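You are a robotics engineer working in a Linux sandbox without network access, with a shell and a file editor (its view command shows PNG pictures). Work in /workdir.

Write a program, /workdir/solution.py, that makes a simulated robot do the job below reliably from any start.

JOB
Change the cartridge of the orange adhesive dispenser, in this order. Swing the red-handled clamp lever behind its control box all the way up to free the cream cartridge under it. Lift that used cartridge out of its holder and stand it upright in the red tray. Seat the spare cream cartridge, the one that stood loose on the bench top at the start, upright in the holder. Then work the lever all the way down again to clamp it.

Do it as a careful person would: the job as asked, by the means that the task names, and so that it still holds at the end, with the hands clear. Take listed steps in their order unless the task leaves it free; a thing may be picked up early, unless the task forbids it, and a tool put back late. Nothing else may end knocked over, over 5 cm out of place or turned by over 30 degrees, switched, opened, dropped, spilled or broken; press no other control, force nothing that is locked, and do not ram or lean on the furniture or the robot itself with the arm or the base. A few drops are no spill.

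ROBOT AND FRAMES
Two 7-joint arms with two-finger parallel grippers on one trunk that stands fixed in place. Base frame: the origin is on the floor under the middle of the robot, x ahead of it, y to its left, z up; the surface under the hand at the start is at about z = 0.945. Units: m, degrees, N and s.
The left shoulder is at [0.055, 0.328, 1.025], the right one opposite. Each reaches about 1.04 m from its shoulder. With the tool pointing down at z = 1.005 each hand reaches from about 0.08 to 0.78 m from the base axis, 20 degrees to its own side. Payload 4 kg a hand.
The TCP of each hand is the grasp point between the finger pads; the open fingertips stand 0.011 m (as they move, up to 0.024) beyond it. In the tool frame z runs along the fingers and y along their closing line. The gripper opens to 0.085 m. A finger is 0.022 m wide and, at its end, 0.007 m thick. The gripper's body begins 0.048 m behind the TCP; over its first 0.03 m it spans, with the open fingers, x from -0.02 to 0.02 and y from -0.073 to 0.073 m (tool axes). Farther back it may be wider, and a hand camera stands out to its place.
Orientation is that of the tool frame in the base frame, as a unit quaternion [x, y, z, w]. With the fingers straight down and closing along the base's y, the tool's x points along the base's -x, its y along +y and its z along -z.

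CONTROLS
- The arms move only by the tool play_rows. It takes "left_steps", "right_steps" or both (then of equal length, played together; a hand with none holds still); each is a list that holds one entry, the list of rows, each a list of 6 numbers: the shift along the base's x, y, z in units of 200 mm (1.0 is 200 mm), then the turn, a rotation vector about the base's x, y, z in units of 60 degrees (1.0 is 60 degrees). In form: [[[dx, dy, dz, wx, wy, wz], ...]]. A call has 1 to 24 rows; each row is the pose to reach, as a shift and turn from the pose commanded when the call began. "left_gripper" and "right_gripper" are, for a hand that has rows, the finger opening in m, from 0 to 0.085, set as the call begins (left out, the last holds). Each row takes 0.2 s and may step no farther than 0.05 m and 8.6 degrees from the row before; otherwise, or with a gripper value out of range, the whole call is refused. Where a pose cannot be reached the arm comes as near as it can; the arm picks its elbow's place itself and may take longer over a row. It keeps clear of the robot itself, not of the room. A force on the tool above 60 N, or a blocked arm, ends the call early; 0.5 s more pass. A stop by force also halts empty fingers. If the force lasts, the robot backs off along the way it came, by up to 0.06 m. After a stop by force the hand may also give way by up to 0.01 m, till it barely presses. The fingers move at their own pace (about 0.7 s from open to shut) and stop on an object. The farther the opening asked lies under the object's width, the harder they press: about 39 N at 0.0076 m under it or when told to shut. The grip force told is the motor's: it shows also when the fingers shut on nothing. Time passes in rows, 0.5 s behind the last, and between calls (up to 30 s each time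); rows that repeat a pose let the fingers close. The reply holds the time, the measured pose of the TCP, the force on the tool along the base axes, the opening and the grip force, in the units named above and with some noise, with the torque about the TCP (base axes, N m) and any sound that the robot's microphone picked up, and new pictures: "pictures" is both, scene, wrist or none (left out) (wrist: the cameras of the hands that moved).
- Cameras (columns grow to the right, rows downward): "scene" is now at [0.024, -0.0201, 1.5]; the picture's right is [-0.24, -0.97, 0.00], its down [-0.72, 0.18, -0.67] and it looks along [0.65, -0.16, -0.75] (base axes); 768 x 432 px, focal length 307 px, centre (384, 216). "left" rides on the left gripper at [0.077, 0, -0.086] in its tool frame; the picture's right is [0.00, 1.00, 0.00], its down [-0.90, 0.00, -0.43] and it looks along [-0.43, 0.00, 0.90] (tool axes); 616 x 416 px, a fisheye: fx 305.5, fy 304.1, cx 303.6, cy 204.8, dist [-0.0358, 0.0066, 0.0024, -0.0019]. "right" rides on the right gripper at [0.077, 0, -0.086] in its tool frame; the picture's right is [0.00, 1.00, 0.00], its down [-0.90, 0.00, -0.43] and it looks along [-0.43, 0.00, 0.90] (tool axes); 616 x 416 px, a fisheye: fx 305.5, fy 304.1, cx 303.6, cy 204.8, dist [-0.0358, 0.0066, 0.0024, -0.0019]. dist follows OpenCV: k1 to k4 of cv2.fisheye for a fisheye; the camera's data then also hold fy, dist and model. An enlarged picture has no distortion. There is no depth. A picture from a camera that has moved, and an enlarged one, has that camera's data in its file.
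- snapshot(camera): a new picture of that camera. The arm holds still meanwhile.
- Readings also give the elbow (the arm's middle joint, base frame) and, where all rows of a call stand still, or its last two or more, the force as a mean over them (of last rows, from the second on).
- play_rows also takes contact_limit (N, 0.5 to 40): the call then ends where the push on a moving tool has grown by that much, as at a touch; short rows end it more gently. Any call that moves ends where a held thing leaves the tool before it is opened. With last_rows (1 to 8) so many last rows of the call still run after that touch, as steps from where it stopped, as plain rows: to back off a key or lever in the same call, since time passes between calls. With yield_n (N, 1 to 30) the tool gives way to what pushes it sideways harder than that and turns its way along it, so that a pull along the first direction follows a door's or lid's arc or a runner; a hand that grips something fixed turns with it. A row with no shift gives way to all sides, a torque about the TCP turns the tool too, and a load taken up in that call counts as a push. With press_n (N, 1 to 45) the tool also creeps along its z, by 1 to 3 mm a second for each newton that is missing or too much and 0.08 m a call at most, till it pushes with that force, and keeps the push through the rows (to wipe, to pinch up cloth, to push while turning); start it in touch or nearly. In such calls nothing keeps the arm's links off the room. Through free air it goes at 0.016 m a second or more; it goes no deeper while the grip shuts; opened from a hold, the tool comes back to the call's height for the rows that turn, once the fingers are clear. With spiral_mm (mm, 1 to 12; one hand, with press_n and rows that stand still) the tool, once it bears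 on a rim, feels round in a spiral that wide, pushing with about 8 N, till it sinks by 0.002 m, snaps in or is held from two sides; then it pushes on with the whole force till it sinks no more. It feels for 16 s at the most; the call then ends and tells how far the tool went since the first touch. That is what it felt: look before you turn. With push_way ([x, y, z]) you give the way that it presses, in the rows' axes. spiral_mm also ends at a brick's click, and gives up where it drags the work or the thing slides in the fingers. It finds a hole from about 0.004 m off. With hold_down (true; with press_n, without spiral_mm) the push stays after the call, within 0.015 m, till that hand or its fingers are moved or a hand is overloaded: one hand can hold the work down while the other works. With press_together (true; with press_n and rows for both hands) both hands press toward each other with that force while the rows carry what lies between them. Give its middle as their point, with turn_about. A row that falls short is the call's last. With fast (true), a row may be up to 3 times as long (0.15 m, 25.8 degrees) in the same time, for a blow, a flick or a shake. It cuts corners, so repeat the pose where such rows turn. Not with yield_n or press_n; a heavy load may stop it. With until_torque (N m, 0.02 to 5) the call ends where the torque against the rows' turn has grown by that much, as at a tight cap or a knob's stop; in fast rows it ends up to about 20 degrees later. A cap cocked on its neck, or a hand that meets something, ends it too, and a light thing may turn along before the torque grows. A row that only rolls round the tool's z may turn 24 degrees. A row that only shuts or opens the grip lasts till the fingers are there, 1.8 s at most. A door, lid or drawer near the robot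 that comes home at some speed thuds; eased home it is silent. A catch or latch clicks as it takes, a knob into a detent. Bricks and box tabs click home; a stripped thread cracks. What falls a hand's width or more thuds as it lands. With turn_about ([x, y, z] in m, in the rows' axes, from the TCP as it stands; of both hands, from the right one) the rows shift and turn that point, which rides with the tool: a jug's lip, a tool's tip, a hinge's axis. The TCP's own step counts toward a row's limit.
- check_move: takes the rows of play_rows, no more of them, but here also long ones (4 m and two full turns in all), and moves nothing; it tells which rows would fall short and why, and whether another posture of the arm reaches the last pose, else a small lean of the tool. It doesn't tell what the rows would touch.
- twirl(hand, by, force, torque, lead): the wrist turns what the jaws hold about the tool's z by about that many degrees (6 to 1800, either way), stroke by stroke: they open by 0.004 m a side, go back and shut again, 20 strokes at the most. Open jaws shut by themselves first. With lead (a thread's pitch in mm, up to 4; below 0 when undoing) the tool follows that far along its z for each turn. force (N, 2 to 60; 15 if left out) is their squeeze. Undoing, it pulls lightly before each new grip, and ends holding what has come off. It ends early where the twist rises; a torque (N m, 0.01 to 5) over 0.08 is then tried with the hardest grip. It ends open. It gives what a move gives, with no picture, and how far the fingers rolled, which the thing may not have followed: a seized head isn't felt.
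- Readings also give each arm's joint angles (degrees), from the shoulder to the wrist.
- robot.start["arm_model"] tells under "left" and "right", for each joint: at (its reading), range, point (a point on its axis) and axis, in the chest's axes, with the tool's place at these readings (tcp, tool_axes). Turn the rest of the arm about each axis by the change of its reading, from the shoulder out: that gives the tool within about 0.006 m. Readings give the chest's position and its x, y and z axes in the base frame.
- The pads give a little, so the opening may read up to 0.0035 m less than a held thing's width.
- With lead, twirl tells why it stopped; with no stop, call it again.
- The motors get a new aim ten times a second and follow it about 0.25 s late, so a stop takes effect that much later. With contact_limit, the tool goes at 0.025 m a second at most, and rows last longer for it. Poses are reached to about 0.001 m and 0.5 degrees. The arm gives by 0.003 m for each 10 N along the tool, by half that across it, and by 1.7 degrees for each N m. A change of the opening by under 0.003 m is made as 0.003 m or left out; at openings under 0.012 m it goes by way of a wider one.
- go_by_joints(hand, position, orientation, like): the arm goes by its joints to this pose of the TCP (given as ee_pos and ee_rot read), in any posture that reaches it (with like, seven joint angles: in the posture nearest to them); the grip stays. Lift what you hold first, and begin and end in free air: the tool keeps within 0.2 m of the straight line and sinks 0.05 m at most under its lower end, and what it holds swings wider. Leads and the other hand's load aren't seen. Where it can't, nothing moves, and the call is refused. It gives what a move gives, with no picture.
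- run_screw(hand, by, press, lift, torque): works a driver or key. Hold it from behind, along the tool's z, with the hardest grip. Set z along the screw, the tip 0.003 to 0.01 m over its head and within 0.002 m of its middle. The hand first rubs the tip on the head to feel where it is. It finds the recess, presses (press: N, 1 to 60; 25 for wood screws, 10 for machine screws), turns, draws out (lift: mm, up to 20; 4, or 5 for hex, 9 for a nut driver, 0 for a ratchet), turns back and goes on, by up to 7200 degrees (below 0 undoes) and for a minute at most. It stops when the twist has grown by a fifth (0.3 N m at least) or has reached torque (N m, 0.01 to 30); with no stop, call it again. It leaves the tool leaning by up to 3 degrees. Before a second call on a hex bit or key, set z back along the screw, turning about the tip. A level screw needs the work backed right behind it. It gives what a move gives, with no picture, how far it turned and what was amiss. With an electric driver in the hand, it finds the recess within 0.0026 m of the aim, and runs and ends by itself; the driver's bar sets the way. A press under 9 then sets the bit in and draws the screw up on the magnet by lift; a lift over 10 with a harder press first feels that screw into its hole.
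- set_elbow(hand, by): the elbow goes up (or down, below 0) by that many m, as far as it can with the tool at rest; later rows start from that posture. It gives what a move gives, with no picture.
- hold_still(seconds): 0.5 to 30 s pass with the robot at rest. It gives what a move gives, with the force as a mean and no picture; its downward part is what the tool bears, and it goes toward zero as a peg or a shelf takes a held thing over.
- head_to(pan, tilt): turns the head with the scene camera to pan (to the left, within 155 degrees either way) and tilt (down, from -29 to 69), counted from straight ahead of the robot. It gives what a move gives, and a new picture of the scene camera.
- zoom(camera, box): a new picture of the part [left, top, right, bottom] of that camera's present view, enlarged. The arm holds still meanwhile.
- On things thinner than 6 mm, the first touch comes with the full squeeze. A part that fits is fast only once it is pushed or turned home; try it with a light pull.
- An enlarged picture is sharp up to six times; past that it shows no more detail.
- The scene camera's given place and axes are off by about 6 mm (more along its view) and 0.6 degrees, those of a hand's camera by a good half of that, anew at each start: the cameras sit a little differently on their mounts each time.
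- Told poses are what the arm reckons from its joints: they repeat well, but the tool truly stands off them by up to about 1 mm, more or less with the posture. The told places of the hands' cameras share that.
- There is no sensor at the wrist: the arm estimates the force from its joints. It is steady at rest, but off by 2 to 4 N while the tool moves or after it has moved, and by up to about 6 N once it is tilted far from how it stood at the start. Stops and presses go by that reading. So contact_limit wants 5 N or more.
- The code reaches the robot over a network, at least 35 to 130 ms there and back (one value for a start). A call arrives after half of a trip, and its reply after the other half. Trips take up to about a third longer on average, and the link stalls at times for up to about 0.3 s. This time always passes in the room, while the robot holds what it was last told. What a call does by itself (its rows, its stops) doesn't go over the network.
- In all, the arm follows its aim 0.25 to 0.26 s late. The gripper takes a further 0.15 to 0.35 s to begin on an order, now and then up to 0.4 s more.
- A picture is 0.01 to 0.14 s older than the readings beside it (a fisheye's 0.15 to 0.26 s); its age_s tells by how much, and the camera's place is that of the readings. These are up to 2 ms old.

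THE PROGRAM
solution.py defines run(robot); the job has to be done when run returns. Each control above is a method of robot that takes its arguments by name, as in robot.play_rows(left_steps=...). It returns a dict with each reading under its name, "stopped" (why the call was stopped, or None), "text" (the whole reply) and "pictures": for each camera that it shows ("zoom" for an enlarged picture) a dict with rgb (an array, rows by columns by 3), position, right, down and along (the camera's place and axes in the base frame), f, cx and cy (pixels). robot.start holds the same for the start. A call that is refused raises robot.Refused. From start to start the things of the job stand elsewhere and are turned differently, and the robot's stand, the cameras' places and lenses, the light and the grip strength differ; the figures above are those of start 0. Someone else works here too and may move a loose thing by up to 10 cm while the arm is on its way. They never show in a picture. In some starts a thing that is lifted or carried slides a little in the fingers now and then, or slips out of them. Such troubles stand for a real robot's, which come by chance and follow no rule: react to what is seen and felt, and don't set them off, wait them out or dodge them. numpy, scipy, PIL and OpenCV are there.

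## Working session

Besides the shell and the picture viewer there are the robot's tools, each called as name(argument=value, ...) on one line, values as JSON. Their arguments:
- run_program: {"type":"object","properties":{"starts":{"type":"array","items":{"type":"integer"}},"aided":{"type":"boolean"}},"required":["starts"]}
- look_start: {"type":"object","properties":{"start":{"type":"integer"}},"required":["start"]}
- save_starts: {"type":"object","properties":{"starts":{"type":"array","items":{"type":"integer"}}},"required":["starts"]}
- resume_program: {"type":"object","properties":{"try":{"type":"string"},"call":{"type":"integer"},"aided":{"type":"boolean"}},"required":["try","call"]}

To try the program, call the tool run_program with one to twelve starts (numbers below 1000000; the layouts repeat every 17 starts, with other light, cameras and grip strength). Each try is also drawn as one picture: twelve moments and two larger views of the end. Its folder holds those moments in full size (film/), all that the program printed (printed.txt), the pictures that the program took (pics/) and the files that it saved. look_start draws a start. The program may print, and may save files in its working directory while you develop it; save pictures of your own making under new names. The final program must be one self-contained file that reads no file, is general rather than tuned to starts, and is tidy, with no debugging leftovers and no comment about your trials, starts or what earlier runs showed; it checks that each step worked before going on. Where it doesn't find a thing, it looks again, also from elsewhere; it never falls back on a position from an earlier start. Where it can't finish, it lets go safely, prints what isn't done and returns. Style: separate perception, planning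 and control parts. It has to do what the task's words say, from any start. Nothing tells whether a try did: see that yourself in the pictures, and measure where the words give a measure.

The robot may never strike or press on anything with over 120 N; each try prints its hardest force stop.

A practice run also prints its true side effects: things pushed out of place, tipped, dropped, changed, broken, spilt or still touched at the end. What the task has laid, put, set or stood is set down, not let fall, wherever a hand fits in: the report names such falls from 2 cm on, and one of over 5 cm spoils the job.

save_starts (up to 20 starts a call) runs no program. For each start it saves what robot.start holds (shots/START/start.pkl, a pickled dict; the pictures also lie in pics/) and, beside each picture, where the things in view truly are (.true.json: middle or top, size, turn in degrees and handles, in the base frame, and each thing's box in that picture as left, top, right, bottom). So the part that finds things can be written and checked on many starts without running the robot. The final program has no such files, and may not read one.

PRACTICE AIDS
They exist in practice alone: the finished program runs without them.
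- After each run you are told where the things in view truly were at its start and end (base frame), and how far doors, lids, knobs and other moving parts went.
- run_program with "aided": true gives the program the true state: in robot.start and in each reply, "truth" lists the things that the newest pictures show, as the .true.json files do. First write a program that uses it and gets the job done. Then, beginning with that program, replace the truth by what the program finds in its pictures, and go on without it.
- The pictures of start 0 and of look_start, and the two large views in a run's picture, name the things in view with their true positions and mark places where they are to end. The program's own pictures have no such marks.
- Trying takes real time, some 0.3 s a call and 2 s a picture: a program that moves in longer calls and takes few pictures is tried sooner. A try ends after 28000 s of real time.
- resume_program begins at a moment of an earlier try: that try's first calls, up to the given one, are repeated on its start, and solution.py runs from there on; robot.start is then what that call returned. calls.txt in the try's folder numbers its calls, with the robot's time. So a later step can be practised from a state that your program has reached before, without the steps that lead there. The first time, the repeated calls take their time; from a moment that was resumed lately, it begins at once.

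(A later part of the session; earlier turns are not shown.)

```bash
cd /workdir/dev; cat > lib0.py <<'EOF'
import numpy as np, pickle, cv2
from scipy.spatial.transform import Rotation as Rot
np.set_printoptions(precision=4,suppress=True,linewidth=170)
def tool(yaw=0,lean=0,roll=0):
    return (Rot.from_euler('z',yaw,degrees=True)*Rot.from_euler('y',-lean,degrees=True)*Rot.from_euler('z',roll,degrees=True)).as_matrix()@np.diag([-1,1,-1.])
class Hand:
    def __init__(s,robot,name):
        s.r=robot; s.n=name; s.last=robot.start
    @property
    def p(s): return np.array(s.last[s.n+'_ee_pos'])
    @property
    def R(s): return Rot.from_quat(s.last[s.n+'_ee_rot']).as_matrix()
    def show(s,tag=''):
        l=s.last;n=s.n
        print(tag,'t',l['time_s'],'p',s.p,'F',l[n+'_ft_force'],'M',l[n+'_moment'],'w',l[n+'_grip_width'],l[n+'_finger_force'],'q',l[n+'_joint angles'],'stop',l['stopped'],l.get('sound'))
    def path(s,poses,grip=None,**kw):
        for i in range(0,len(poses),24):
            p0,R0=s.p,s.R
            rows=[list(map(float,np.r_[(p-p0)/0.2,Rot.from_matrix(R@R0.T).as_rotvec(degrees=True)/60])) for p,R in poses[i:i+24]]
            a={s.n+'_steps':[rows]}
            if grip is not None: a[s.n+'_gripper']=grip
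            s.last=s.r.play_rows(**a,**kw)
            if s.last['stopped']: break
        return s.last
    def move(s,p,R=None,step=0.035,turn=7,grip=None,hold=0,**kw):
        p=np.array(p,float);p0,R0=s.p,s.R
        R=R0 if R is None else R
        w=Rot.from_matrix(R@R0.T).as_rotvec()
        n=int(max(1,np.ceil(np.linalg.norm(p-p0)/step),np.ceil(np.degrees(np.linalg.norm(w))/turn)))
        return s.path([(p0+(p-p0)*k/n,Rot.from_rotvec(w*k/n).as_matrix()@R0) for k in list(range(1,n+1))+[n]*hold],grip,**kw)
    def grip(s,w,**kw):
        s.last=s.r.play_rows(**{s.n+'_steps':[[[0.]*6]],s.n+'_gripper':w},**kw); return s.last
    def joints(s,p,R,like=None):
        kw={} if like is None else dict(like=like)
        s.last=s.r.go_by_joints(hand=s.n,position=list(map(float,p)),orientation=Rot.from_matrix(R).as_quat().tolist(),**kw); return s.last
def truth(rep,name):
    t=rep['truth']
    t=t['things'] if isinstance(t,dict) and 'things' in t else t
    return [x for x in t if name in x['name']]
EOF
cat > t1.py <<'EOF'
def run(robot):
    st=robot.start
    print(type(st['truth']), str(st['truth'])[:300])
    L=Hand(robot,'left'); H=Hand(robot,'right')
    lev=truth(st,'lever')[0]; piv=np.array(lev['pivot']); hold=piv+[-0.075,0,-0.175]
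    L.move(L.p+[0,0,0.12]); L.show('up')
    L.move([0.25,0.60,1.28],tool(30,10)); L.show('park')
    print(L.last['text'])
    H.move(H.p+[0,0,0.08]); H.show('up')
    H.joints([0.40,-0.12,1.22],tool(0,10),like=[35,5,0,85,10,80,140]); H.show('survey'); print(H.last['text'])
    r=robot.snapshot(camera='right'); print(r['text']); print({k:v for k,v in r['pictures']['right'].items() if k!='rgb'})
    robot.snapshot(camera='scene')
    H.move(hold+[-0.08,0,0.29],tool(0,30)); H.show('a')
    robot.snapshot(camera='right')
    r=robot.zoom(camera='right',box=[204,130,404,280]); print(r['text']); print({k:v for k,v in r['pictures']['zoom'].items() if k!='rgb'},r['pictures']['zoom']['rgb'].shape)
    r=robot.zoom(camera='scene',box=[330,60,570,330]); print({k:v for k,v in r['pictures']['zoom'].items() if k!='rgb'},r['pictures']['zoom']['rgb'].shape)
    H.move(hold+[-0.02,-0.10,0.26],tool(45,25)); H.show('b')
    robot.snapshot(camera='right')
    robot.zoom(camera='right',box=[154,80,454,305])
    H.move(hold+[0.0,-0.10,0.26],tool(0,20)); H.show('b')
    robot.snapshot(camera='right')
    H.move(hold+[-0.08,-0.04,0.26],tool(0,50,-90)); H.show('c')
    robot.snapshot(camera='right')
    robot.snapshot(camera='scene')
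EOF
cat lib0.py t1.py > ../solution.py
```

```text
(no output)
```

run_program(starts=[4], aided=true)

```text
start 4: the program ran to its end; ended at 32 s after 18 calls; force stops 0; side effects: none; picture: runs/002_start4/film.png
truly, at the start (base frame, m): adhesive coupling lever middle [0.644, -0.183, 1.05], turned to 100.1 degrees (shut 0.0, open 103.0); adhesive cartridge middle [0.66, -0.17, 0.953], turned -90.0 degrees; hold tray top [0.338, 0.233, 0.864], turned -161.0 degrees; adhesive cartridge middle [0.238, -0.213, 0.932], turned -43.0 degrees; adhesive holder top [0.66, -0.17, 0.88], turned -90.0 degrees; adhesive dispenser dose button middle [0.42, -0.225, 0.915], slid to -0.0 (shut 0.0, open 0.005); curing plate heat dial middle [0.309, -0.43, 0.902], turned to -0.0 degrees (shut 0.0, open 180.0); parts tray middle [0.338, 0.233, 0.88], turned -161.0 degrees; adhesive dispenser power switch middle [0.419, -0.145, 0.908], turned to 90.0 degrees (shut 0.0, open 90.0); pleating machine crank middle [0.53, 0.565, 1.026], turned to 0.0 degrees (shut 0.0, open 360.0); pleating roller middle [0.53, 0.58, 0.938], turned to 0.0 degrees (shut 0.0, open 360.0); adhesive turntable middle [0.56, 0.02, 0.929], turned to 0.0 degrees (shut 0.0, open 360.0); filter paper reel middle [0.74, 0.58, 1.15], turned to 0.0 degrees (shut 0.0, open 360.0)
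truly, at the end (base frame, m): adhesive coupling lever middle [0.644, -0.183, 1.05], turned to 100.1 degrees (shut 0.0, open 103.0); adhesive cartridge middle [0.66, -0.17, 0.953], turned -90.0 degrees; hold tray top [0.338, 0.233, 0.864], turned -161.0 degrees; adhesive cartridge middle [0.238, -0.213, 0.932], turned -43.0 degrees; adhesive holder top [0.66, -0.17, 0.88], turned -90.0 degrees; adhesive dispenser dose button middle [0.42, -0.225, 0.915], slid to -0.0 (shut 0.0, open 0.005); adhesive dispenser power switch middle [0.419, -0.145, 0.908], turned to 90.0 degrees (shut 0.0, open 90.0); adhesive turntable middle [0.56, 0.02, 0.929], turned to 0.0 degrees (shut 0.0, open 360.0); pleating machine crank middle [0.53, 0.565, 1.026], turned to 0.0 degrees (shut 0.0, open 360.0); pleating machine nip knob middle [0.469, 0.73, 0.93], turned to -0.0 degrees (shut 0.0, open 90.0); pleating roller carriage middle [0.53, 0.58, 0.938], slid to -0.0 (shut 0.0, open 0.012); pleating roller middle [0.53, 0.58, 0.938], turned to 0.0 degrees (shut 0.0, open 360.0)
truly, parts that move: adhesive coupling lever turns from 0 (shut) to 103 (open) degrees: 100.1 at the start, 100.1 to 100.1 on the way, 100.1 at the end; adhesive dispenser dose button slides from 0 (shut) to 5 (open) mm: -0 at the start, -0 to -0 on the way, -0 at the end; curing plate heat dial turns from 0 (shut) to 180 (open) degrees: -0 at the start, -0 to -0 on the way, -0 at the end; adhesive dispenser power switch turns from 0 (shut) to 90 (open) degrees: 90 at the start, 90 to 90 on the way, 90 at the end; pleating machine crank turns from 0 (shut) to 360 (open) degrees: 0 at the start, 0 to 0 on the way, 0 at the end; pleating roller turns from 0 (shut) to 360 (open) degrees: 0 at the start, 0 to 0 on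 the way, 0 at the end; adhesive turntable turns from 0 (shut) to 360 (open) degrees: 0 at the start, 0 to 0 on the way, 0 at the end; filter paper reel turns from 0 (shut) to 360 (open) degrees: 0 at the start, 0 to 0 on the way, 0 at the end
  1.2091] F [-1.8, 0.2, -0.4] M [0.01, -0.34, 0.01] w 0.0852 0.0 q [-113.6, -17.1, -82.1, 73.9, -17.5, 107.5, -153.7] stop None None
survey t 20.5 p [ 0.4004 -0.1198  1.2204] F [-0.7, -1.1, 1.1] M [0.31, -0.23, 0.24] w 0.0852 0.0 q [27.9, 7.7, -10.0, 67.1, 7.5, 97.6, 143.6] stop None None
time_s: 20.5
left_ee_pos: [0.2504, 0.6002, 1.2803]
left_ee_rot: [-0.258, 0.962, 0.023, 0.084]
left_ft_force: [0.0, 1.2, 0.6]
left_moment: [-0.11, -0.05, -0.06]
left_grip_width: 0.0852
left_finger_force: 0.1
left_joint angles: [-118.6, 3.3, -63.5, 62.1, -1.4, 107.3, -155.1]
left_elbow: [0.0429, 0.3419, 1.445]
right_ee_pos: [0.4004, -0.1198, 1.2204]
right_ee_rot: [0.002, 0.996, -0.001, 0.085]
right_ft_force: [-0.7, -1.1, 1.1]
right_moment: [0.31, -0.23, 0.24]
right_grip_width: 0.0852
right_finger_force: 0.0
right_joint angles: [27.9, 7.7, -10.0, 67.1, 7.5, 97.6, 143.6]
right_elbow: [0.111, -0.3091, 1.4422]
chest position: [-0.0, 0.0, 1.0249]
chest axes: [[1.0, 0.0, 0.0], [0.0, 1.0, 0.0], [0.0, 0.0, 1.0]]
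taken
{'position': array([ 0.3106, -0.1196,  1.2915]), 'right': array([ 0.0033,  1.    , -0.0011]), 'down': array([ 0.8165, -0.0021,  0.5773]), 'along': array([ 0.5773, -0.0029, -0.8165]), 'f': 305.5, 'cx': 303.6, 'cy': 204.8, 'fy': 304.1, 'dist': array([-0.0358,  0.0066,  0.0024, -0.0019]), 'model': 'fisheye', 'age_s': 0.232}
a t 22.4 p [ 0.5799 -0.1704  1.1694] F [-0.4, -1.0, 0.5] M [0.17, -0.52, 0.29] w 0.0852 0.0 q [18.8, 11.7, -5.8, 78.3, 14.5, 62.9, 152.4] stop None None
2.89 times; it has an f, cx and cy of its own
{'position': array([ 0.4708, -0.171 ,  1.2048]), 'right': array([-0.0026,  1.    ,  0.003 ]), 'down': array([ 0.5662, -0.001 ,  0.8243]), 'along': array([ 0.8243,  0.0039, -0.5662]), 'f': 882.2, 'cx': 306.5, 'cy': 307.2, 'age_s': 0.237} (616, 616, 3)
{'position': array([ 0.2399, -0.8884,  1.3704]), 'right': array([ 0.9484, -0.3172,  0.    ]), 'down': array([-0.0807, -0.2414, -0.9671]), 'along': array([ 0.3067,  0.9171, -0.2546]), 'f': 773.7, 'cx': 278.4, 'cy': 249.6, 'age_s': 0.068} (432, 768, 3)
b t 25.9 p [ 0.6365 -0.2652  1.1415] F [-0.7, -1.6, 2.3] M [0.07, -0.16, 0.2] w 0.0852 0.0 q [-26.4, 67.7, -132.2, 64.5, 87.2, 111.0, 175.5] stop None None
b t 28.0 p [ 0.6596 -0.2691  1.1401] F [-0.2, -1.7, -1.4] M [0.17, -0.33, 0.22] w 0.0852 0.1 q [-22.6, 53.0, -101.2, 57.3, 76.0, 102.4, 139.2] stop None None
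c t 31.4 p [ 0.5807 -0.2105  1.14  ] F [1.3, -2.2, 0.0] M [0.31, -0.45, 0.31] w 0.0852 0.1 q [-41.3, 37.7, -104.2, 106.7, 86.0, 71.6, 9.2] stop None None
```

```bash
cd /workdir/runs/002_start4; ls . pics; head -c 900 printed.txt; cat calls.txt | cut -c1-150; cat > /workdir/dev/mont.py <<'EOF'
import sys
from PIL import Image
def mont(files,out,cols=2,scale=1.0):
    ims=[Image.open(f).convert('RGB') for f in files]
    ims=[i.resize((int(i.width*scale),int(i.height*scale)),Image.LANCZOS) for i in ims]
    rows=[ims[i:i+cols] for i in range(0,len(ims),cols)]
    W=max(sum(i.width for i in r) for r in rows);H=sum(max(i.height for i in r) for r in rows)
    im=Image.new('RGB',(W,H));y=0
    for r in rows:
        x=0
        for i in r: im.paste(i,(x,y)); x+=i.width
        y+=max(i.height for i in r)
    im.save(out)
if __name__=='__main__':
    mont(sys.argv[4:],sys.argv[1],int(sys.argv[2]),float(sys.argv[3]))
EOF
python3 /workdir/dev/mont.py /workdir/pics/a.png 3 1 $(ls pics/*.png | grep -v 000_)
```

```text
.:
calls.txt
film
film.png
pics
printed.txt
solution.py

pics:
000_left.json
000_left.png
000_right.json
000_right.png
000_scene.json
000_scene.png
006_right.json
006_right.png
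007_scene.json
007_scene.png
009_right.json
009_right.png
010_zoom.json
010_zoom.png
011_zoom.json
011_zoom.png
014_right.json
014_right.png
015_zoom.json
015_zoom.png
017_right.json
017_right.png
020_right.json
020_right.png
021_scene.json
021_scene.png
<class 'list'> [{'name': 'adhesive coupling lever', 'centre': [0.644, -0.183, 1.05], 'handles': [[0.598, -0.216, 1.055]], 'moves': 'turns', 'axis': [0.0, -1.0, 0.0], 'pivot': [0.735, -0.17, 1.055], 'now': 100.1, 'shut_open': [0.0, 103.0]}, {'name': 'adhesive cartridge', 'centre': [0.66, -0.17, 0.953], 'size': [0.0
up t 1.4 p [0.3734 0.3349 1.2489] F [-0.5, 0.6, 0.8] M [-0.11, -0.12, 0.06] w 0.0852 0.2 q [-120.6, -18.8, -82.4, 64.7, -20.8, 116.2, -150.9] stop None None
park t 3.7 p [0.2503 0.6002 1.2806] F [0.3, -0.9, 0.9] M [0.22, -0.08, 0.08] w 0.0852 0.1 q [-118.6, 3.5, -63.6, 62.0, -1.4, 107.5, -155.3] stop None None
time_s: 3.7
left_ee_pos: [0.2503, 0.6002, 1.2806]
left_ee_rot: [-0.259, 0.962, 0.021, 0.085]
left_ft_force: [0.3, -0.9, 0.9]
left_moment: [0.22, -0.08, 0.08]
left_grip_width: 0.0852
left_finger_force: 0.1
left_joint angles: [-118.6, 3.5, -63.6, 62.0, -1.4, 107.5, -155.3]
1 1.4 s play_rows
2 3.7 s play_rows
3 4.8 s play_rows
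4 20.5 s go_by_joints
5 20.6 s snapshot
6 20.6 s snapshot
7 22.4 s play_rows
8 22.4 s snapshot
9 22.5 s zoom
10 22.6 s zoom
11 25.9 s play_rows
12 26.0 s snapshot
13 26.0 s zoom
14 28.0 s play_rows
15 28.1 s snapshot
16 31.4 s play_rows
17 31.5 s snapshot
18 31.5 s snapshot
```

View /workdir/pics/a.png

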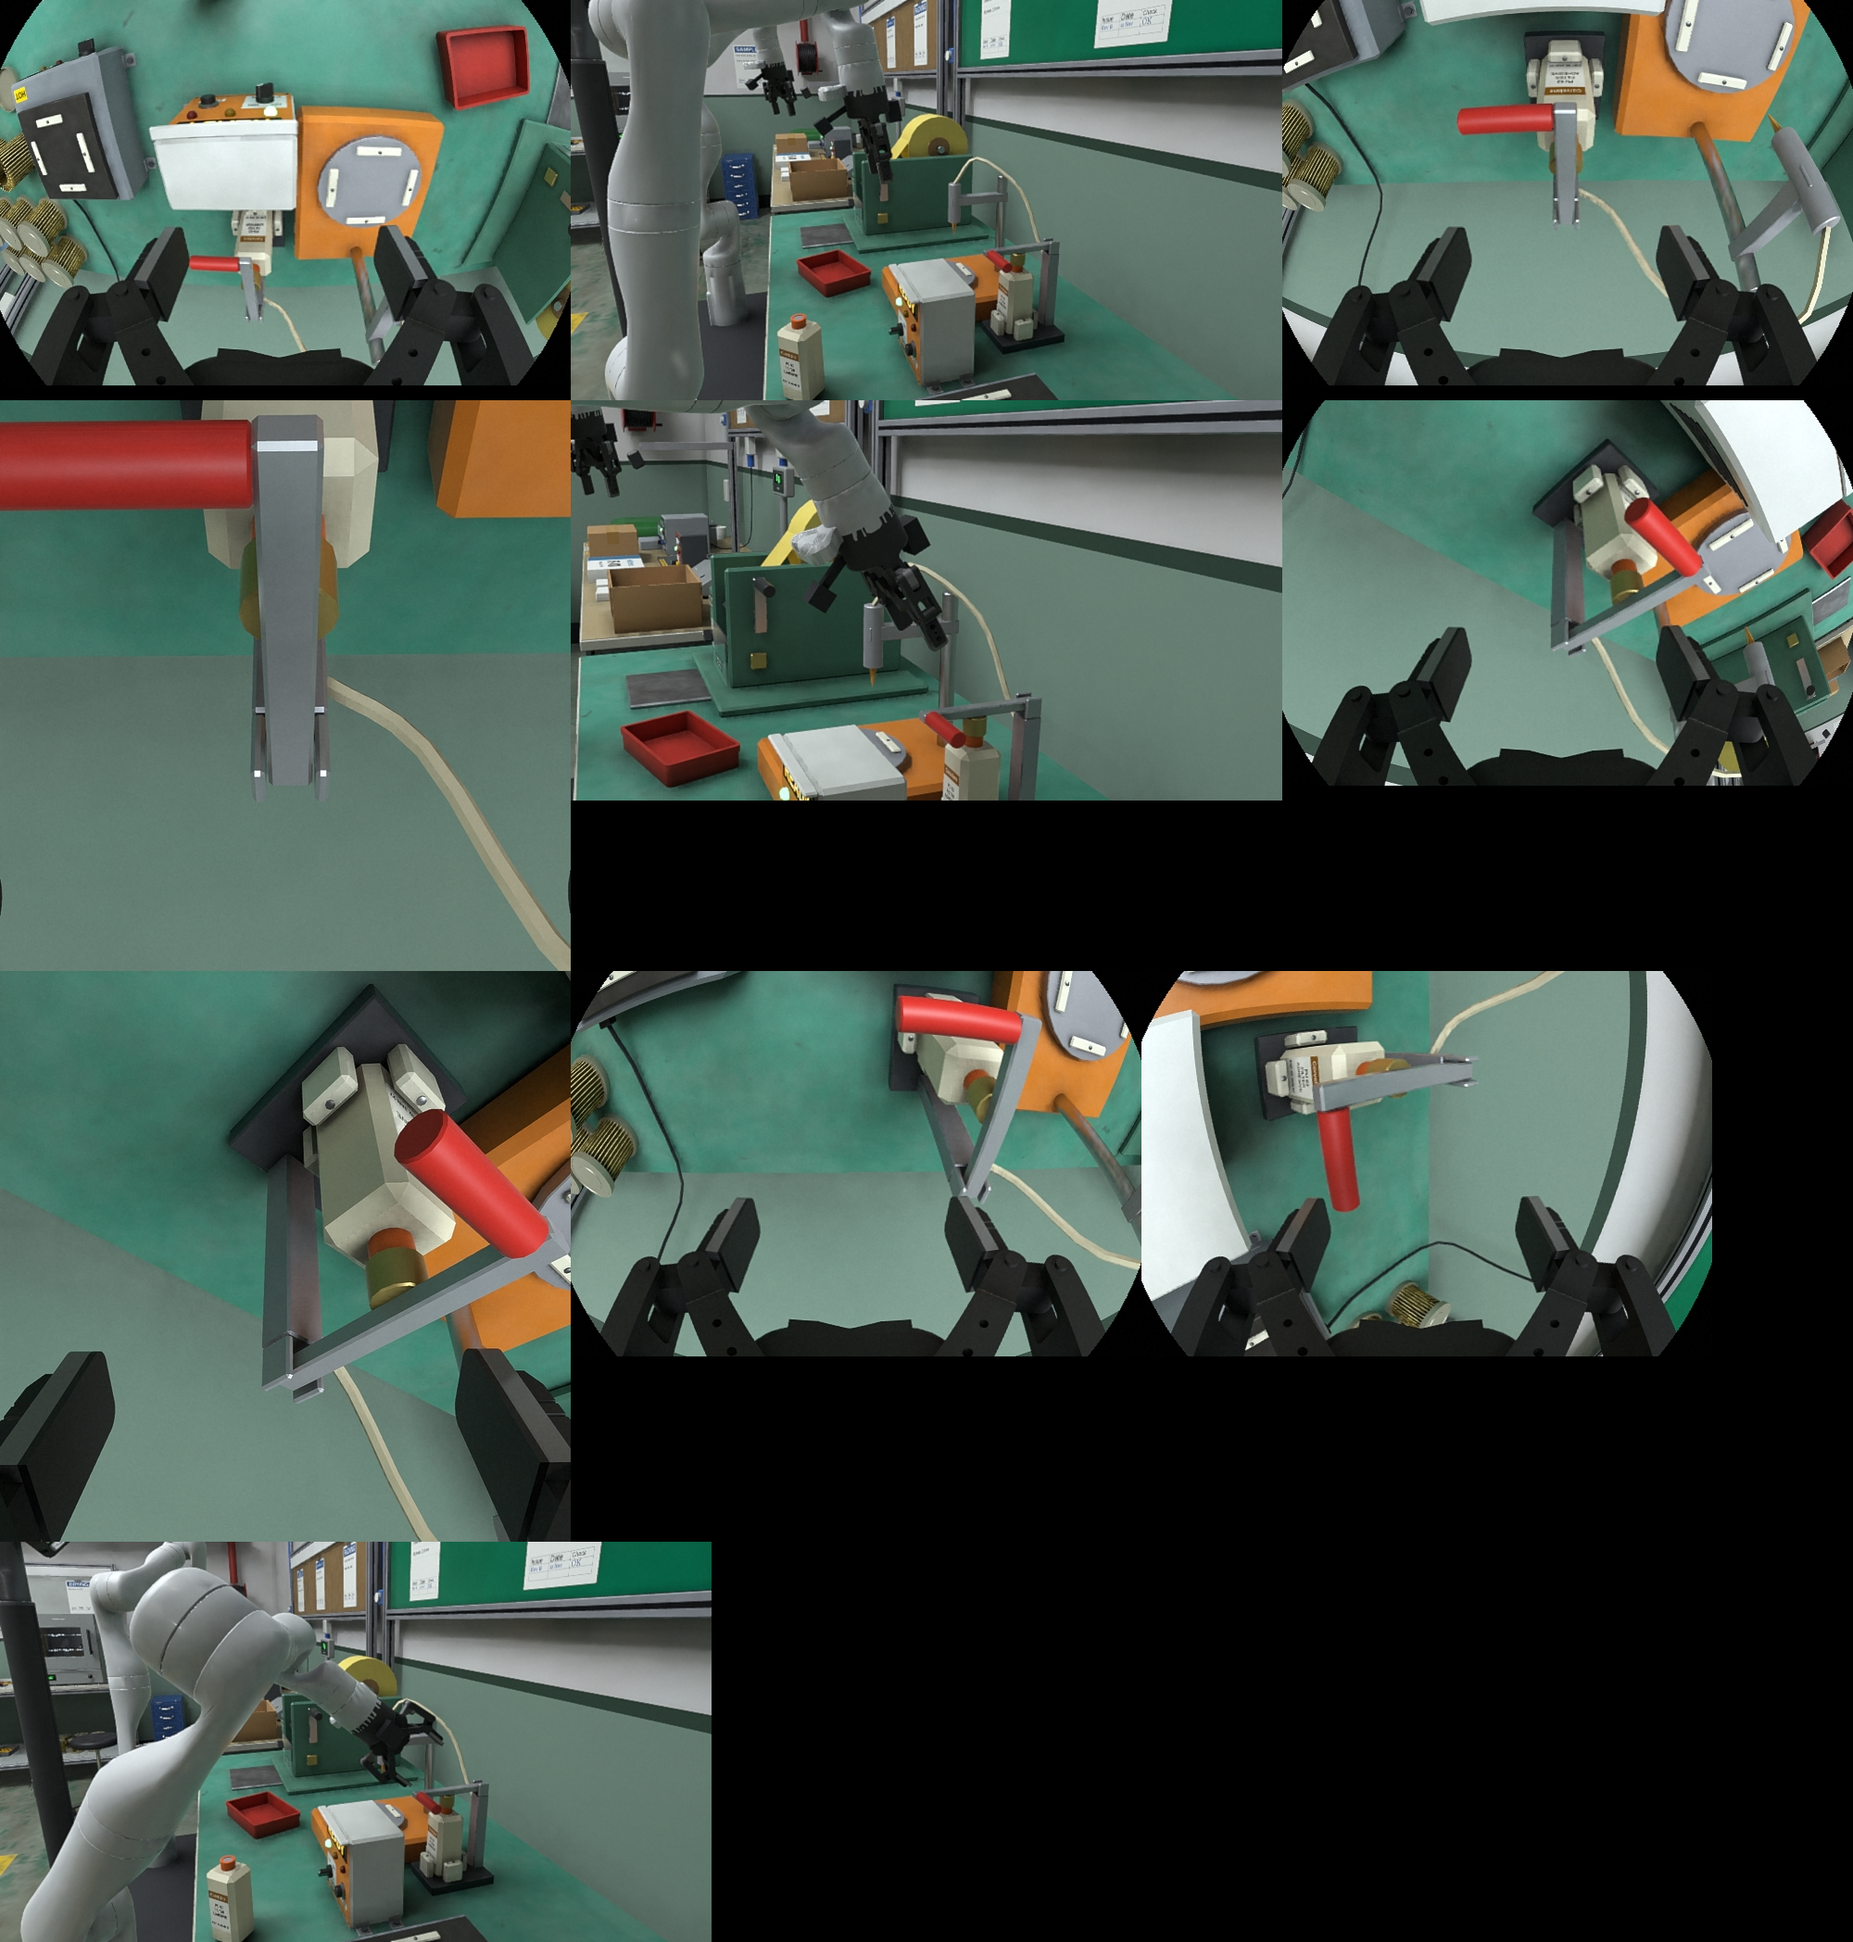

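```bash
cd /workdir/dev; cat > camlib.py <<'EOF'
import numpy as np, json, cv2
from scipy.spatial.transform import Rotation as Rot
np.set_printoptions(precision=4,suppress=True,linewidth=170)
def loadpic(path):
    d=json.load(open(path.replace('.png','.json'))); d['rgb']=cv2.imread(path)[:,:,::-1].copy(); return d
class Cam:
    def __init__(s,d):
        s.rgb=d['rgb']; s.p=np.array(d['position'],float); s.R=Rot.from_matrix(np.array([d['right'],d['down'],d['along']]).T).as_matrix()
        s.f=np.array([d['f'],d.get('fy',d['f'])]); s.c=np.array([d['cx'],d['cy']]); s.k=np.array(d['dist']) if d.get('model')=='fisheye' else None
    def proj(s,X):
        c=(np.asarray(X,float)-s.p)@s.R
        if s.k is None: return c[...,:2]/c[...,2:]*s.f+s.c
        r=np.maximum(np.linalg.norm(c[...,:2],axis=-1),1e-9); th=np.arctan2(r,c[...,2]); t2=th*th
        d=th*(1+t2*(s.k[0]+t2*(s.k[1]+t2*(s.k[2]+t2*s.k[3]))))
        return c[...,:2]*(d/r)[...,None]*s.f+s.c
    def ray(s,uv):
        m=(np.asarray(uv,float)-s.c)/s.f
        if s.k is None: v=np.concatenate([m,np.ones_like(m[...,:1])],-1)
        else:
            d=np.maximum(np.linalg.norm(m,axis=-1),1e-9); th=d.copy()
            for _ in range(8):
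                t2=th*th; th=d/(1+t2*(s.k[0]+t2*(s.k[1]+t2*(s.k[2]+t2*s.k[3]))))
            v=np.concatenate([m*(np.sin(th)/d)[...,None],np.cos(th)[...,None]],-1)
        v=v@s.R.T; return v/np.linalg.norm(v,axis=-1,keepdims=True)
    def on(s,uv,axis,val):
        v=s.ray(uv); return s.p+v*((val-s.p[axis])/v[...,axis])[...,None]
def tri(obs):
    A=np.zeros((3,3));b=np.zeros(3)
    for c,uv in obs:
        v=c.ray(uv); M=np.eye(3)-np.outer(v,v); A+=M; b+=M@c.p
    X=np.linalg.solve(A,b); return X,[np.linalg.norm(c.proj(X)-uv).round(1) for c,uv in obs]
EOF
python3 - <<'EOF'
from camlib import *
d='../runs/002_start4/pics/'
c=Cam(loadpic(d+'011_zoom.png'))
from PIL import Image
im=Image.open(d+'011_zoom.png').crop((200,20,560,432)).resize((1080,1236),Image.LANCZOS)
im=np.array(im)
# grid in the plane y=-0.17 in tool axes
from lib0 import tool
R=tool(0,30);p=np.array([0.58,-0.17,1.17])
def P(x,z): return tuple(((c.proj(p+R@[x,0,z])-[200,20])*3).astype(int).tolist())
for x in np.arange(-0.08,0.121,0.02): cv2.line(im,P(x,0.02),P(x,-0.2),(255,255,0) if abs(x)>1e-6 else (255,0,0),1)
for z in np.arange(-0.2,0.021,0.02): cv2.line(im,P(-0.08,z),P(0.12,z),(255,255,0) if abs(z)>1e-6 else (255,0,0),1)
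Image.fromarray(im[:900]).save('../pics/a.png')
EOF
```

```text
(no output)
```

View /workdir/pics/a.png

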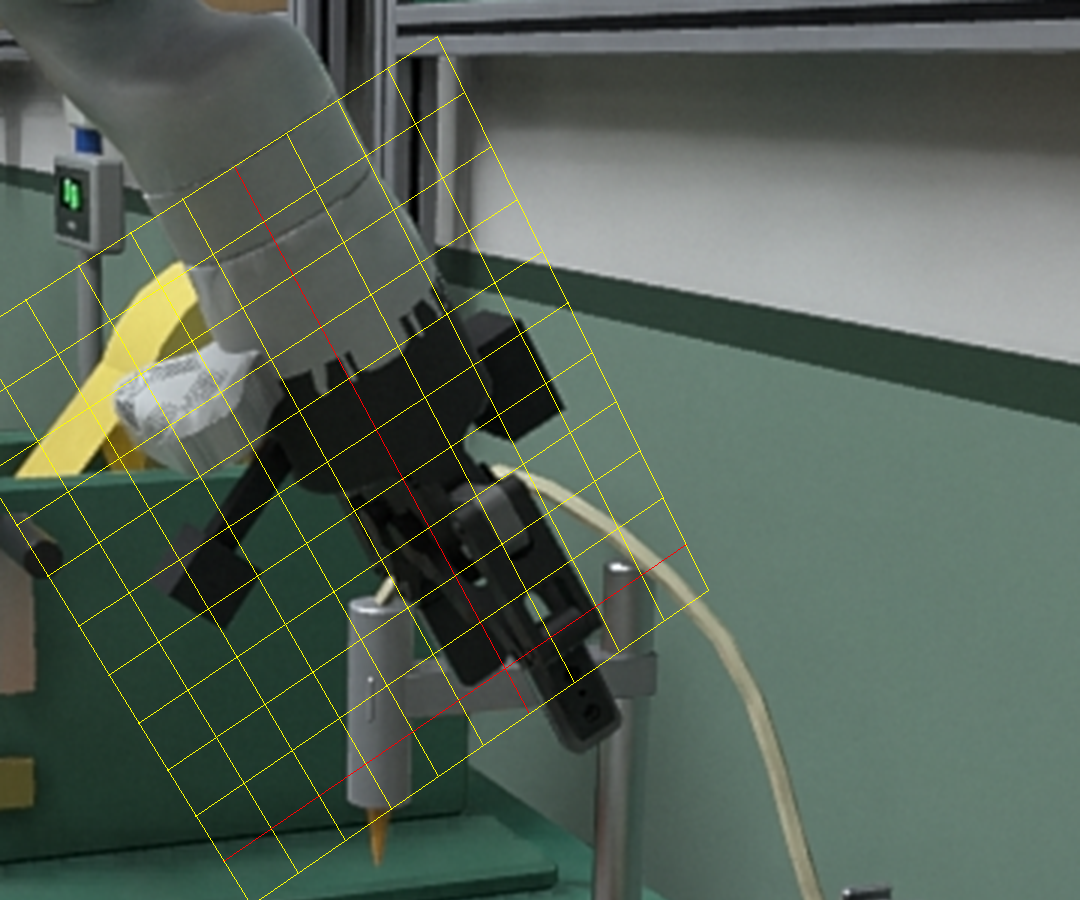

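```bash
cd /workdir/dev; cat > t2.py <<'EOF'
def run(robot):
    st=robot.start
    L=Hand(robot,'left'); H=Hand(robot,'right')
    snap=lambda c='right': robot.snapshot(camera=c)
    lev=truth(st,'lever')[0]; piv=np.array(lev['pivot']); hold=piv+[-0.075,0,-0.175]
    sp=[c for c in truth(st,'cartridge') if c['centre'][0]<0.55][0]
    tr=truth(st,'parts tray')[0]
    L.move(L.p+[0,0,0.10]); L.move([0.2,0.60,1.25],tool(30,10))
    H.move(H.p+[0,0,0.08])
    H.joints([0.40,-0.12,1.22],tool(0,10),like=[35,5,0,85,10,80,140]); H.show('survey'); snap()
    def lp(a):
        a_=np.radians(a); return piv+[-0.137*np.cos(a_),-0.05,0.137*np.sin(a_)], tool(0,62-0.17*a,-90)
    p,R=lp(0)
    H.move(p-0.10*R[:,2]+[0,0,0.03],R,grip=0.05); H.show('pre'); snap()
    H.move(p-0.05*R[:,2],R); H.move(p,R,step=0.015); H.show('at'); snap()
    H.grip(0.0); H.show('grip'); snap('scene'); snap()
    for a0 in range(0,100,10):
        H.path([lp(a0+k) for k in (2.5,5,7.5,10)]); H.show('up%d'%(a0+10))
    print(truth(snap('scene'),'lever')); snap()
    H.grip(0.05); H.show('open')
    p,R=lp(100)
    H.move(p-0.08*R[:,2],R); snap(); print(truth(snap('scene'),'lever'))
    g=hold+[0,0,0.11]; R=tool(0,25)
    H.move(g+[-0.10,0,0.16],R,grip=0.085); H.show('pre'); snap()
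    H.move(g-0.08*R[:,2],R); H.show('pre'); snap(); robot.zoom(camera='right',box=[184,60,424,300])
    H.move(g,R,step=0.015); H.show('at'); snap()
    H.grip(0.0); H.show('grip'); snap(); snap('scene')
    H.move(g+[0,0,0.06],R,step=0.012); H.show('lift'); snap()
    H.move(g+[-0.02,0,0.15],R); H.show('lift'); snap(); robot.zoom(camera='right',box=[154,50,454,350])
    t=np.array(tr['centre']); t[2]=0.864+0.11; Rt=tool(30,25)
    H.move([0.45,g[1],g[2]+0.17]); snap()
    H.move(t+[0,0,0.16],Rt); H.show('over tray'); snap()
    H.move(t+[0,0,0.02],Rt); H.show('over tray'); snap()
    H.move(t+[0,0,-0.01],Rt,step=0.004,contact_limit=6); H.show('down'); 
    H.grip(0.085); H.show('open'); snap()
    H.move(H.p-0.09*Rt[:,2]); snap(); robot.zoom(camera='right',box=[184,60,424,300])
    H.move(H.p+[0,0,0.08]); 
    # empty holder
    H.move(g+[-0.10,0,0.16],R); snap()
    H.move(g-0.08*R[:,2],R); snap(); robot.zoom(camera='right',box=[184,20,424,260])
    H.move(g+[0.03,0,0.06],tool(0,10)); snap(); robot.zoom(camera='right',box=[184,20,424,260])
    H.move(g+[-0.10,0,0.16],R)
    s=np.array(sp['centre']); s[2]=0.86+0.11; y=(sp['yaw']+60)%90-60; Rs=tool(y,25)
    H.move(s+[0,0,0.2],Rs); H.show('over spare'); snap()
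    H.move(s-0.08*Rs[:,2],Rs); H.show('pre'); snap(); robot.zoom(camera='right',box=[184,60,424,300])
    H.move(s,Rs,step=0.015); H.show('at'); snap()
    H.grip(0.0); H.show('grip'); snap()
    H.move(s+[0,0,0.17],Rs); H.show('lift'); snap()
    H.move(g+[-0.02,0,0.15],R); H.show('over'); snap()
    H.move(g+[0,0,0.06],R); H.show('over'); snap()
    H.move(g+[0,0,-0.01],R,step=0.004,contact_limit=6); H.show('down'); snap()
    H.grip(0.085); H.move(g-0.08*R[:,2],R); snap()
    H.move(g+[-0.10,0,0.16],R)
    p,R=lp(100)
    H.move(p-0.08*R[:,2],R,grip=0.05); H.move(p,R,step=0.015); H.grip(0); H.show('grip')
    for a0 in range(100,10,-10):
        H.path([lp(a0-k) for k in (2.5,5,7.5,10)]); H.show('dn%d'%(a0-10))
    for a in (7,4,2,1,0,-1,-2):
        H.path([lp(a)]); H.show('dn%d'%a); print(H.last['text'][-200:] if 'lick' in H.last['text'] else '')
    H.grip(0.05); p,R=lp(0); H.move(p-0.1*R[:,2],R); snap(); snap('scene')
EOF
cat lib0.py t2.py > ../solution.py
```

```text
(no output)
```

run_program(starts=[4], aided=true)

```text
start 4: the program ran to its end; ended at 128 s after 110 calls; force stops 0; side effects: none; picture: runs/003_start4/film.png
truly, at the start (base frame, m): adhesive coupling lever middle [0.644, -0.183, 1.05], turned to 100.1 degrees (shut 0.0, open 103.0); adhesive cartridge middle [0.66, -0.17, 0.953], turned -90.0 degrees; hold tray top [0.338, 0.233, 0.864], turned -161.0 degrees; adhesive cartridge middle [0.238, -0.213, 0.932], turned -43.0 degrees; adhesive holder top [0.66, -0.17, 0.88], turned -90.0 degrees; adhesive dispenser dose button middle [0.42, -0.225, 0.915], slid to -0.0 (shut 0.0, open 0.005); curing plate heat dial middle [0.309, -0.43, 0.902], turned to -0.0 degrees (shut 0.0, open 180.0); parts tray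 middle [0.338, 0.233, 0.88], turned -161.0 degrees; adhesive dispenser power switch middle [0.419, -0.145, 0.908], turned to 90.0 degrees (shut 0.0, open 90.0); pleating machine crank middle [0.53, 0.565, 1.026], turned to 0.0 degrees (shut 0.0, open 360.0); pleating roller middle [0.53, 0.58, 0.938], turned to 0.0 degrees (shut 0.0, open 360.0); adhesive turntable middle [0.56, 0.02, 0.929], turned to 0.0 degrees (shut 0.0, open 360.0); filter paper reel middle [0.74, 0.58, 1.15], turned to 0.0 degrees (shut 0.0, open 360.0)
truly, at the end (base frame, m): adhesive coupling lever middle [0.644, -0.183, 1.046], turned to 103.0 degrees (shut 0.0, open 103.0); adhesive cartridge middle [0.339, 0.233, 0.936], turned -60.0 degrees; hold tray top [0.338, 0.233, 0.864], turned -161.0 degrees; adhesive cartridge middle [0.564, -0.171, 0.932], turned -4.0 degrees; adhesive holder top [0.66, -0.17, 0.88], turned -90.0 degrees; adhesive dispenser dose button middle [0.42, -0.225, 0.915], slid to -0.0 (shut 0.0, open 0.005); adhesive dispenser power switch middle [0.419, -0.145, 0.908], turned to 90.0 degrees (shut 0.0, open 90.0); adhesive turntable middle [0.56, 0.02, 0.929], turned to 0.0 degrees (shut 0.0, open 360.0); curing plate heat dial middle [0.309, -0.43, 0.902], turned to -0.0 degrees (shut 0.0, open 180.0); pleating machine crank middle [0.53, 0.565, 1.026], turned to 0.0 degrees (shut 0.0, open 360.0); pleating machine nip knob middle [0.469, 0.73, 0.93], turned to -0.0 degrees (shut 0.0, open 90.0)
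truly, parts that move: adhesive coupling lever turns from 0 (shut) to 103 (open) degrees: 100.1 at the start, -0 to 103 on the way, 103 at the end; adhesive dispenser dose button slides from 0 (shut) to 5 (open) mm: -0 at the start, -0 to -0 on the way, -0 at the end; curing plate heat dial turns from 0 (shut) to 180 (open) degrees: -0 at the start, -0 to -0 on the way, -0 at the end; adhesive dispenser power switch turns from 0 (shut) to 90 (open) degrees: 90 at the start, 90 to 90 on the way, 90 at the end; pleating machine crank turns from 0 (shut) to 360 (open) degrees: 0 at the start, 0 to 0 on the way, 0 at the end; pleating roller turns from 0 (shut) to 360 (open) degrees: 0 at the start, 0 to 0 on the way, 0 at the end; adhesive turntable turns from 0 (shut) to 360 (open) degrees: 0 at the start, 0 to 0 on the way, 0 at the end; filter paper reel turns from 0 (shut) to 360 (open) degrees: 0 at the start, 0 to 0 on the way, 0 at the end
 -26.6, -129.7, 71.0, -26.3, 44.5, 98.6] stop None None
dn80 t 109.4 p [ 0.7114 -0.2202  1.1918] F [3.8, -2.6, 2.0] M [0.22, -0.66, -0.04] w 0.0192 32.7 q [-133.5, -22.8, -127.0, 78.6, -23.8, 38.5, 97.9] stop None None
dn70 t 110.8 p [ 0.6876 -0.2203  1.1852] F [0.9, -2.4, 5.1] M [0.08, -0.77, 0.38] w 0.0196 32.9 q [-128.4, -19.6, -124.6, 84.8, -21.5, 34.3, 97.0] stop None None
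dn60 t 112.1 p [ 0.6659 -0.2202  1.1739] F [-3.3, -3.4, 5.5] M [0.39, -0.77, 0.11] w 0.0192 33.0 q [-123.6, -16.3, -123.5, 91.9, -16.9, 27.9, 93.8] stop None None
dn50 t 113.5 p [ 0.6471 -0.2201  1.1598] F [-2.0, -2.2, 7.2] M [-0.09, -0.75, 0.08] w 0.0187 32.3 q [-116.5, -14.4, -119.2, 99.5, -13.6, 19.9, 90.7] stop None None
dn40 t 114.8 p [ 0.63   -0.22    1.1402] F [-0.9, -4.7, 2.5] M [0.19, -0.84, 0.41] w 0.0196 32.7 q [-111.0, -13.5, -115.4, 105.9, -11.6, 13.6, 88.4] stop None None
dn30 t 116.2 p [ 0.617  -0.22    1.1221] F [2.9, -4.4, 1.3] M [0.12, -0.41, 0.27] w 0.0196 32.6 q [-107.5, -13.4, -113.4, 111.5, -11.1, 7.3, 87.2] stop None None
dn20 t 117.5 p [ 0.6066 -0.22    1.1017] F [3.9, -5.6, -0.3] M [0.21, -0.4, 0.41] w 0.0192 33.2 q [-107.3, -13.7, -114.5, 117.3, -11.3, -0.6, 86.7] stop None None
dn10 t 118.9 p [ 0.6002 -0.2199  1.0806] F [0.6, -5.7, 3.3] M [0.1, -0.73, 0.46] w 0.0192 33.0 q [-111.7, -14.5, -120.2, 123.0, -10.5, -10.3, 84.8] stop None None
dn7 t 119.8 p [ 0.5989 -0.2202  1.0707] F [3.5, -5.1, 1.8] M [0.18, -0.54, 0.52] w 0.0192 32.7 q [-114.0, -15.1, -122.6, 124.0, -9.5, -11.9, 83.6] stop None None

dn4 t 120.5 p [ 0.5985 -0.22    1.0648] F [2.0, -4.5, 1.8] M [0.09, -0.75, 0.25] w 0.0196 32.3 q [-115.1, -15.7, -123.8, 124.9, -9.1, -13.5, 82.8] stop None None

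dn2 t 121.3 p [ 0.5981 -0.22    1.0602] F [2.2, -5.4, 2.1] M [0.11, -0.63, 0.37] w 0.0196 32.9 q [-117.8, -15.9, -126.5, 126.3, -7.4, -16.5, 81.4] stop None None

dn1 t 122.0 p [ 0.5979 -0.2199  1.057 ] F [2.2, -6.7, 2.0] M [0.17, -0.52, 0.5] w 0.0196 33.1 q [-118.5, -16.2, -127.2, 126.6, -7.0, -17.0, 80.8] stop None None

dn0 t 122.8 p [ 0.5978 -0.22    1.0549] F [4.0, -5.2, 1.6] M [0.34, -0.45, 0.54] w 0.0196 32.8 q [-117.4, -17.0, -126.2, 126.6, -8.1, -17.3, 80.9] stop None None

dn-1 t 123.5 p [ 0.5978 -0.2199  1.0543] F [0.9, -5.4, 6.7] M [0.5, 0.12, 0.44] w 0.0196 33.1 q [-117.4, -17.0, -126.1, 126.3, -8.0, -16.6, 81.0] stop None None

dn-2 t 124.3 p [ 0.5979 -0.2199  1.0538] F [0.0, -5.8, 13.0] M [0.38, 0.29, 0.49] w 0.0196 32.6 q [-118.2, -16.7, -126.9, 126.2, -7.4, -16.2, 80.6] stop None None
```

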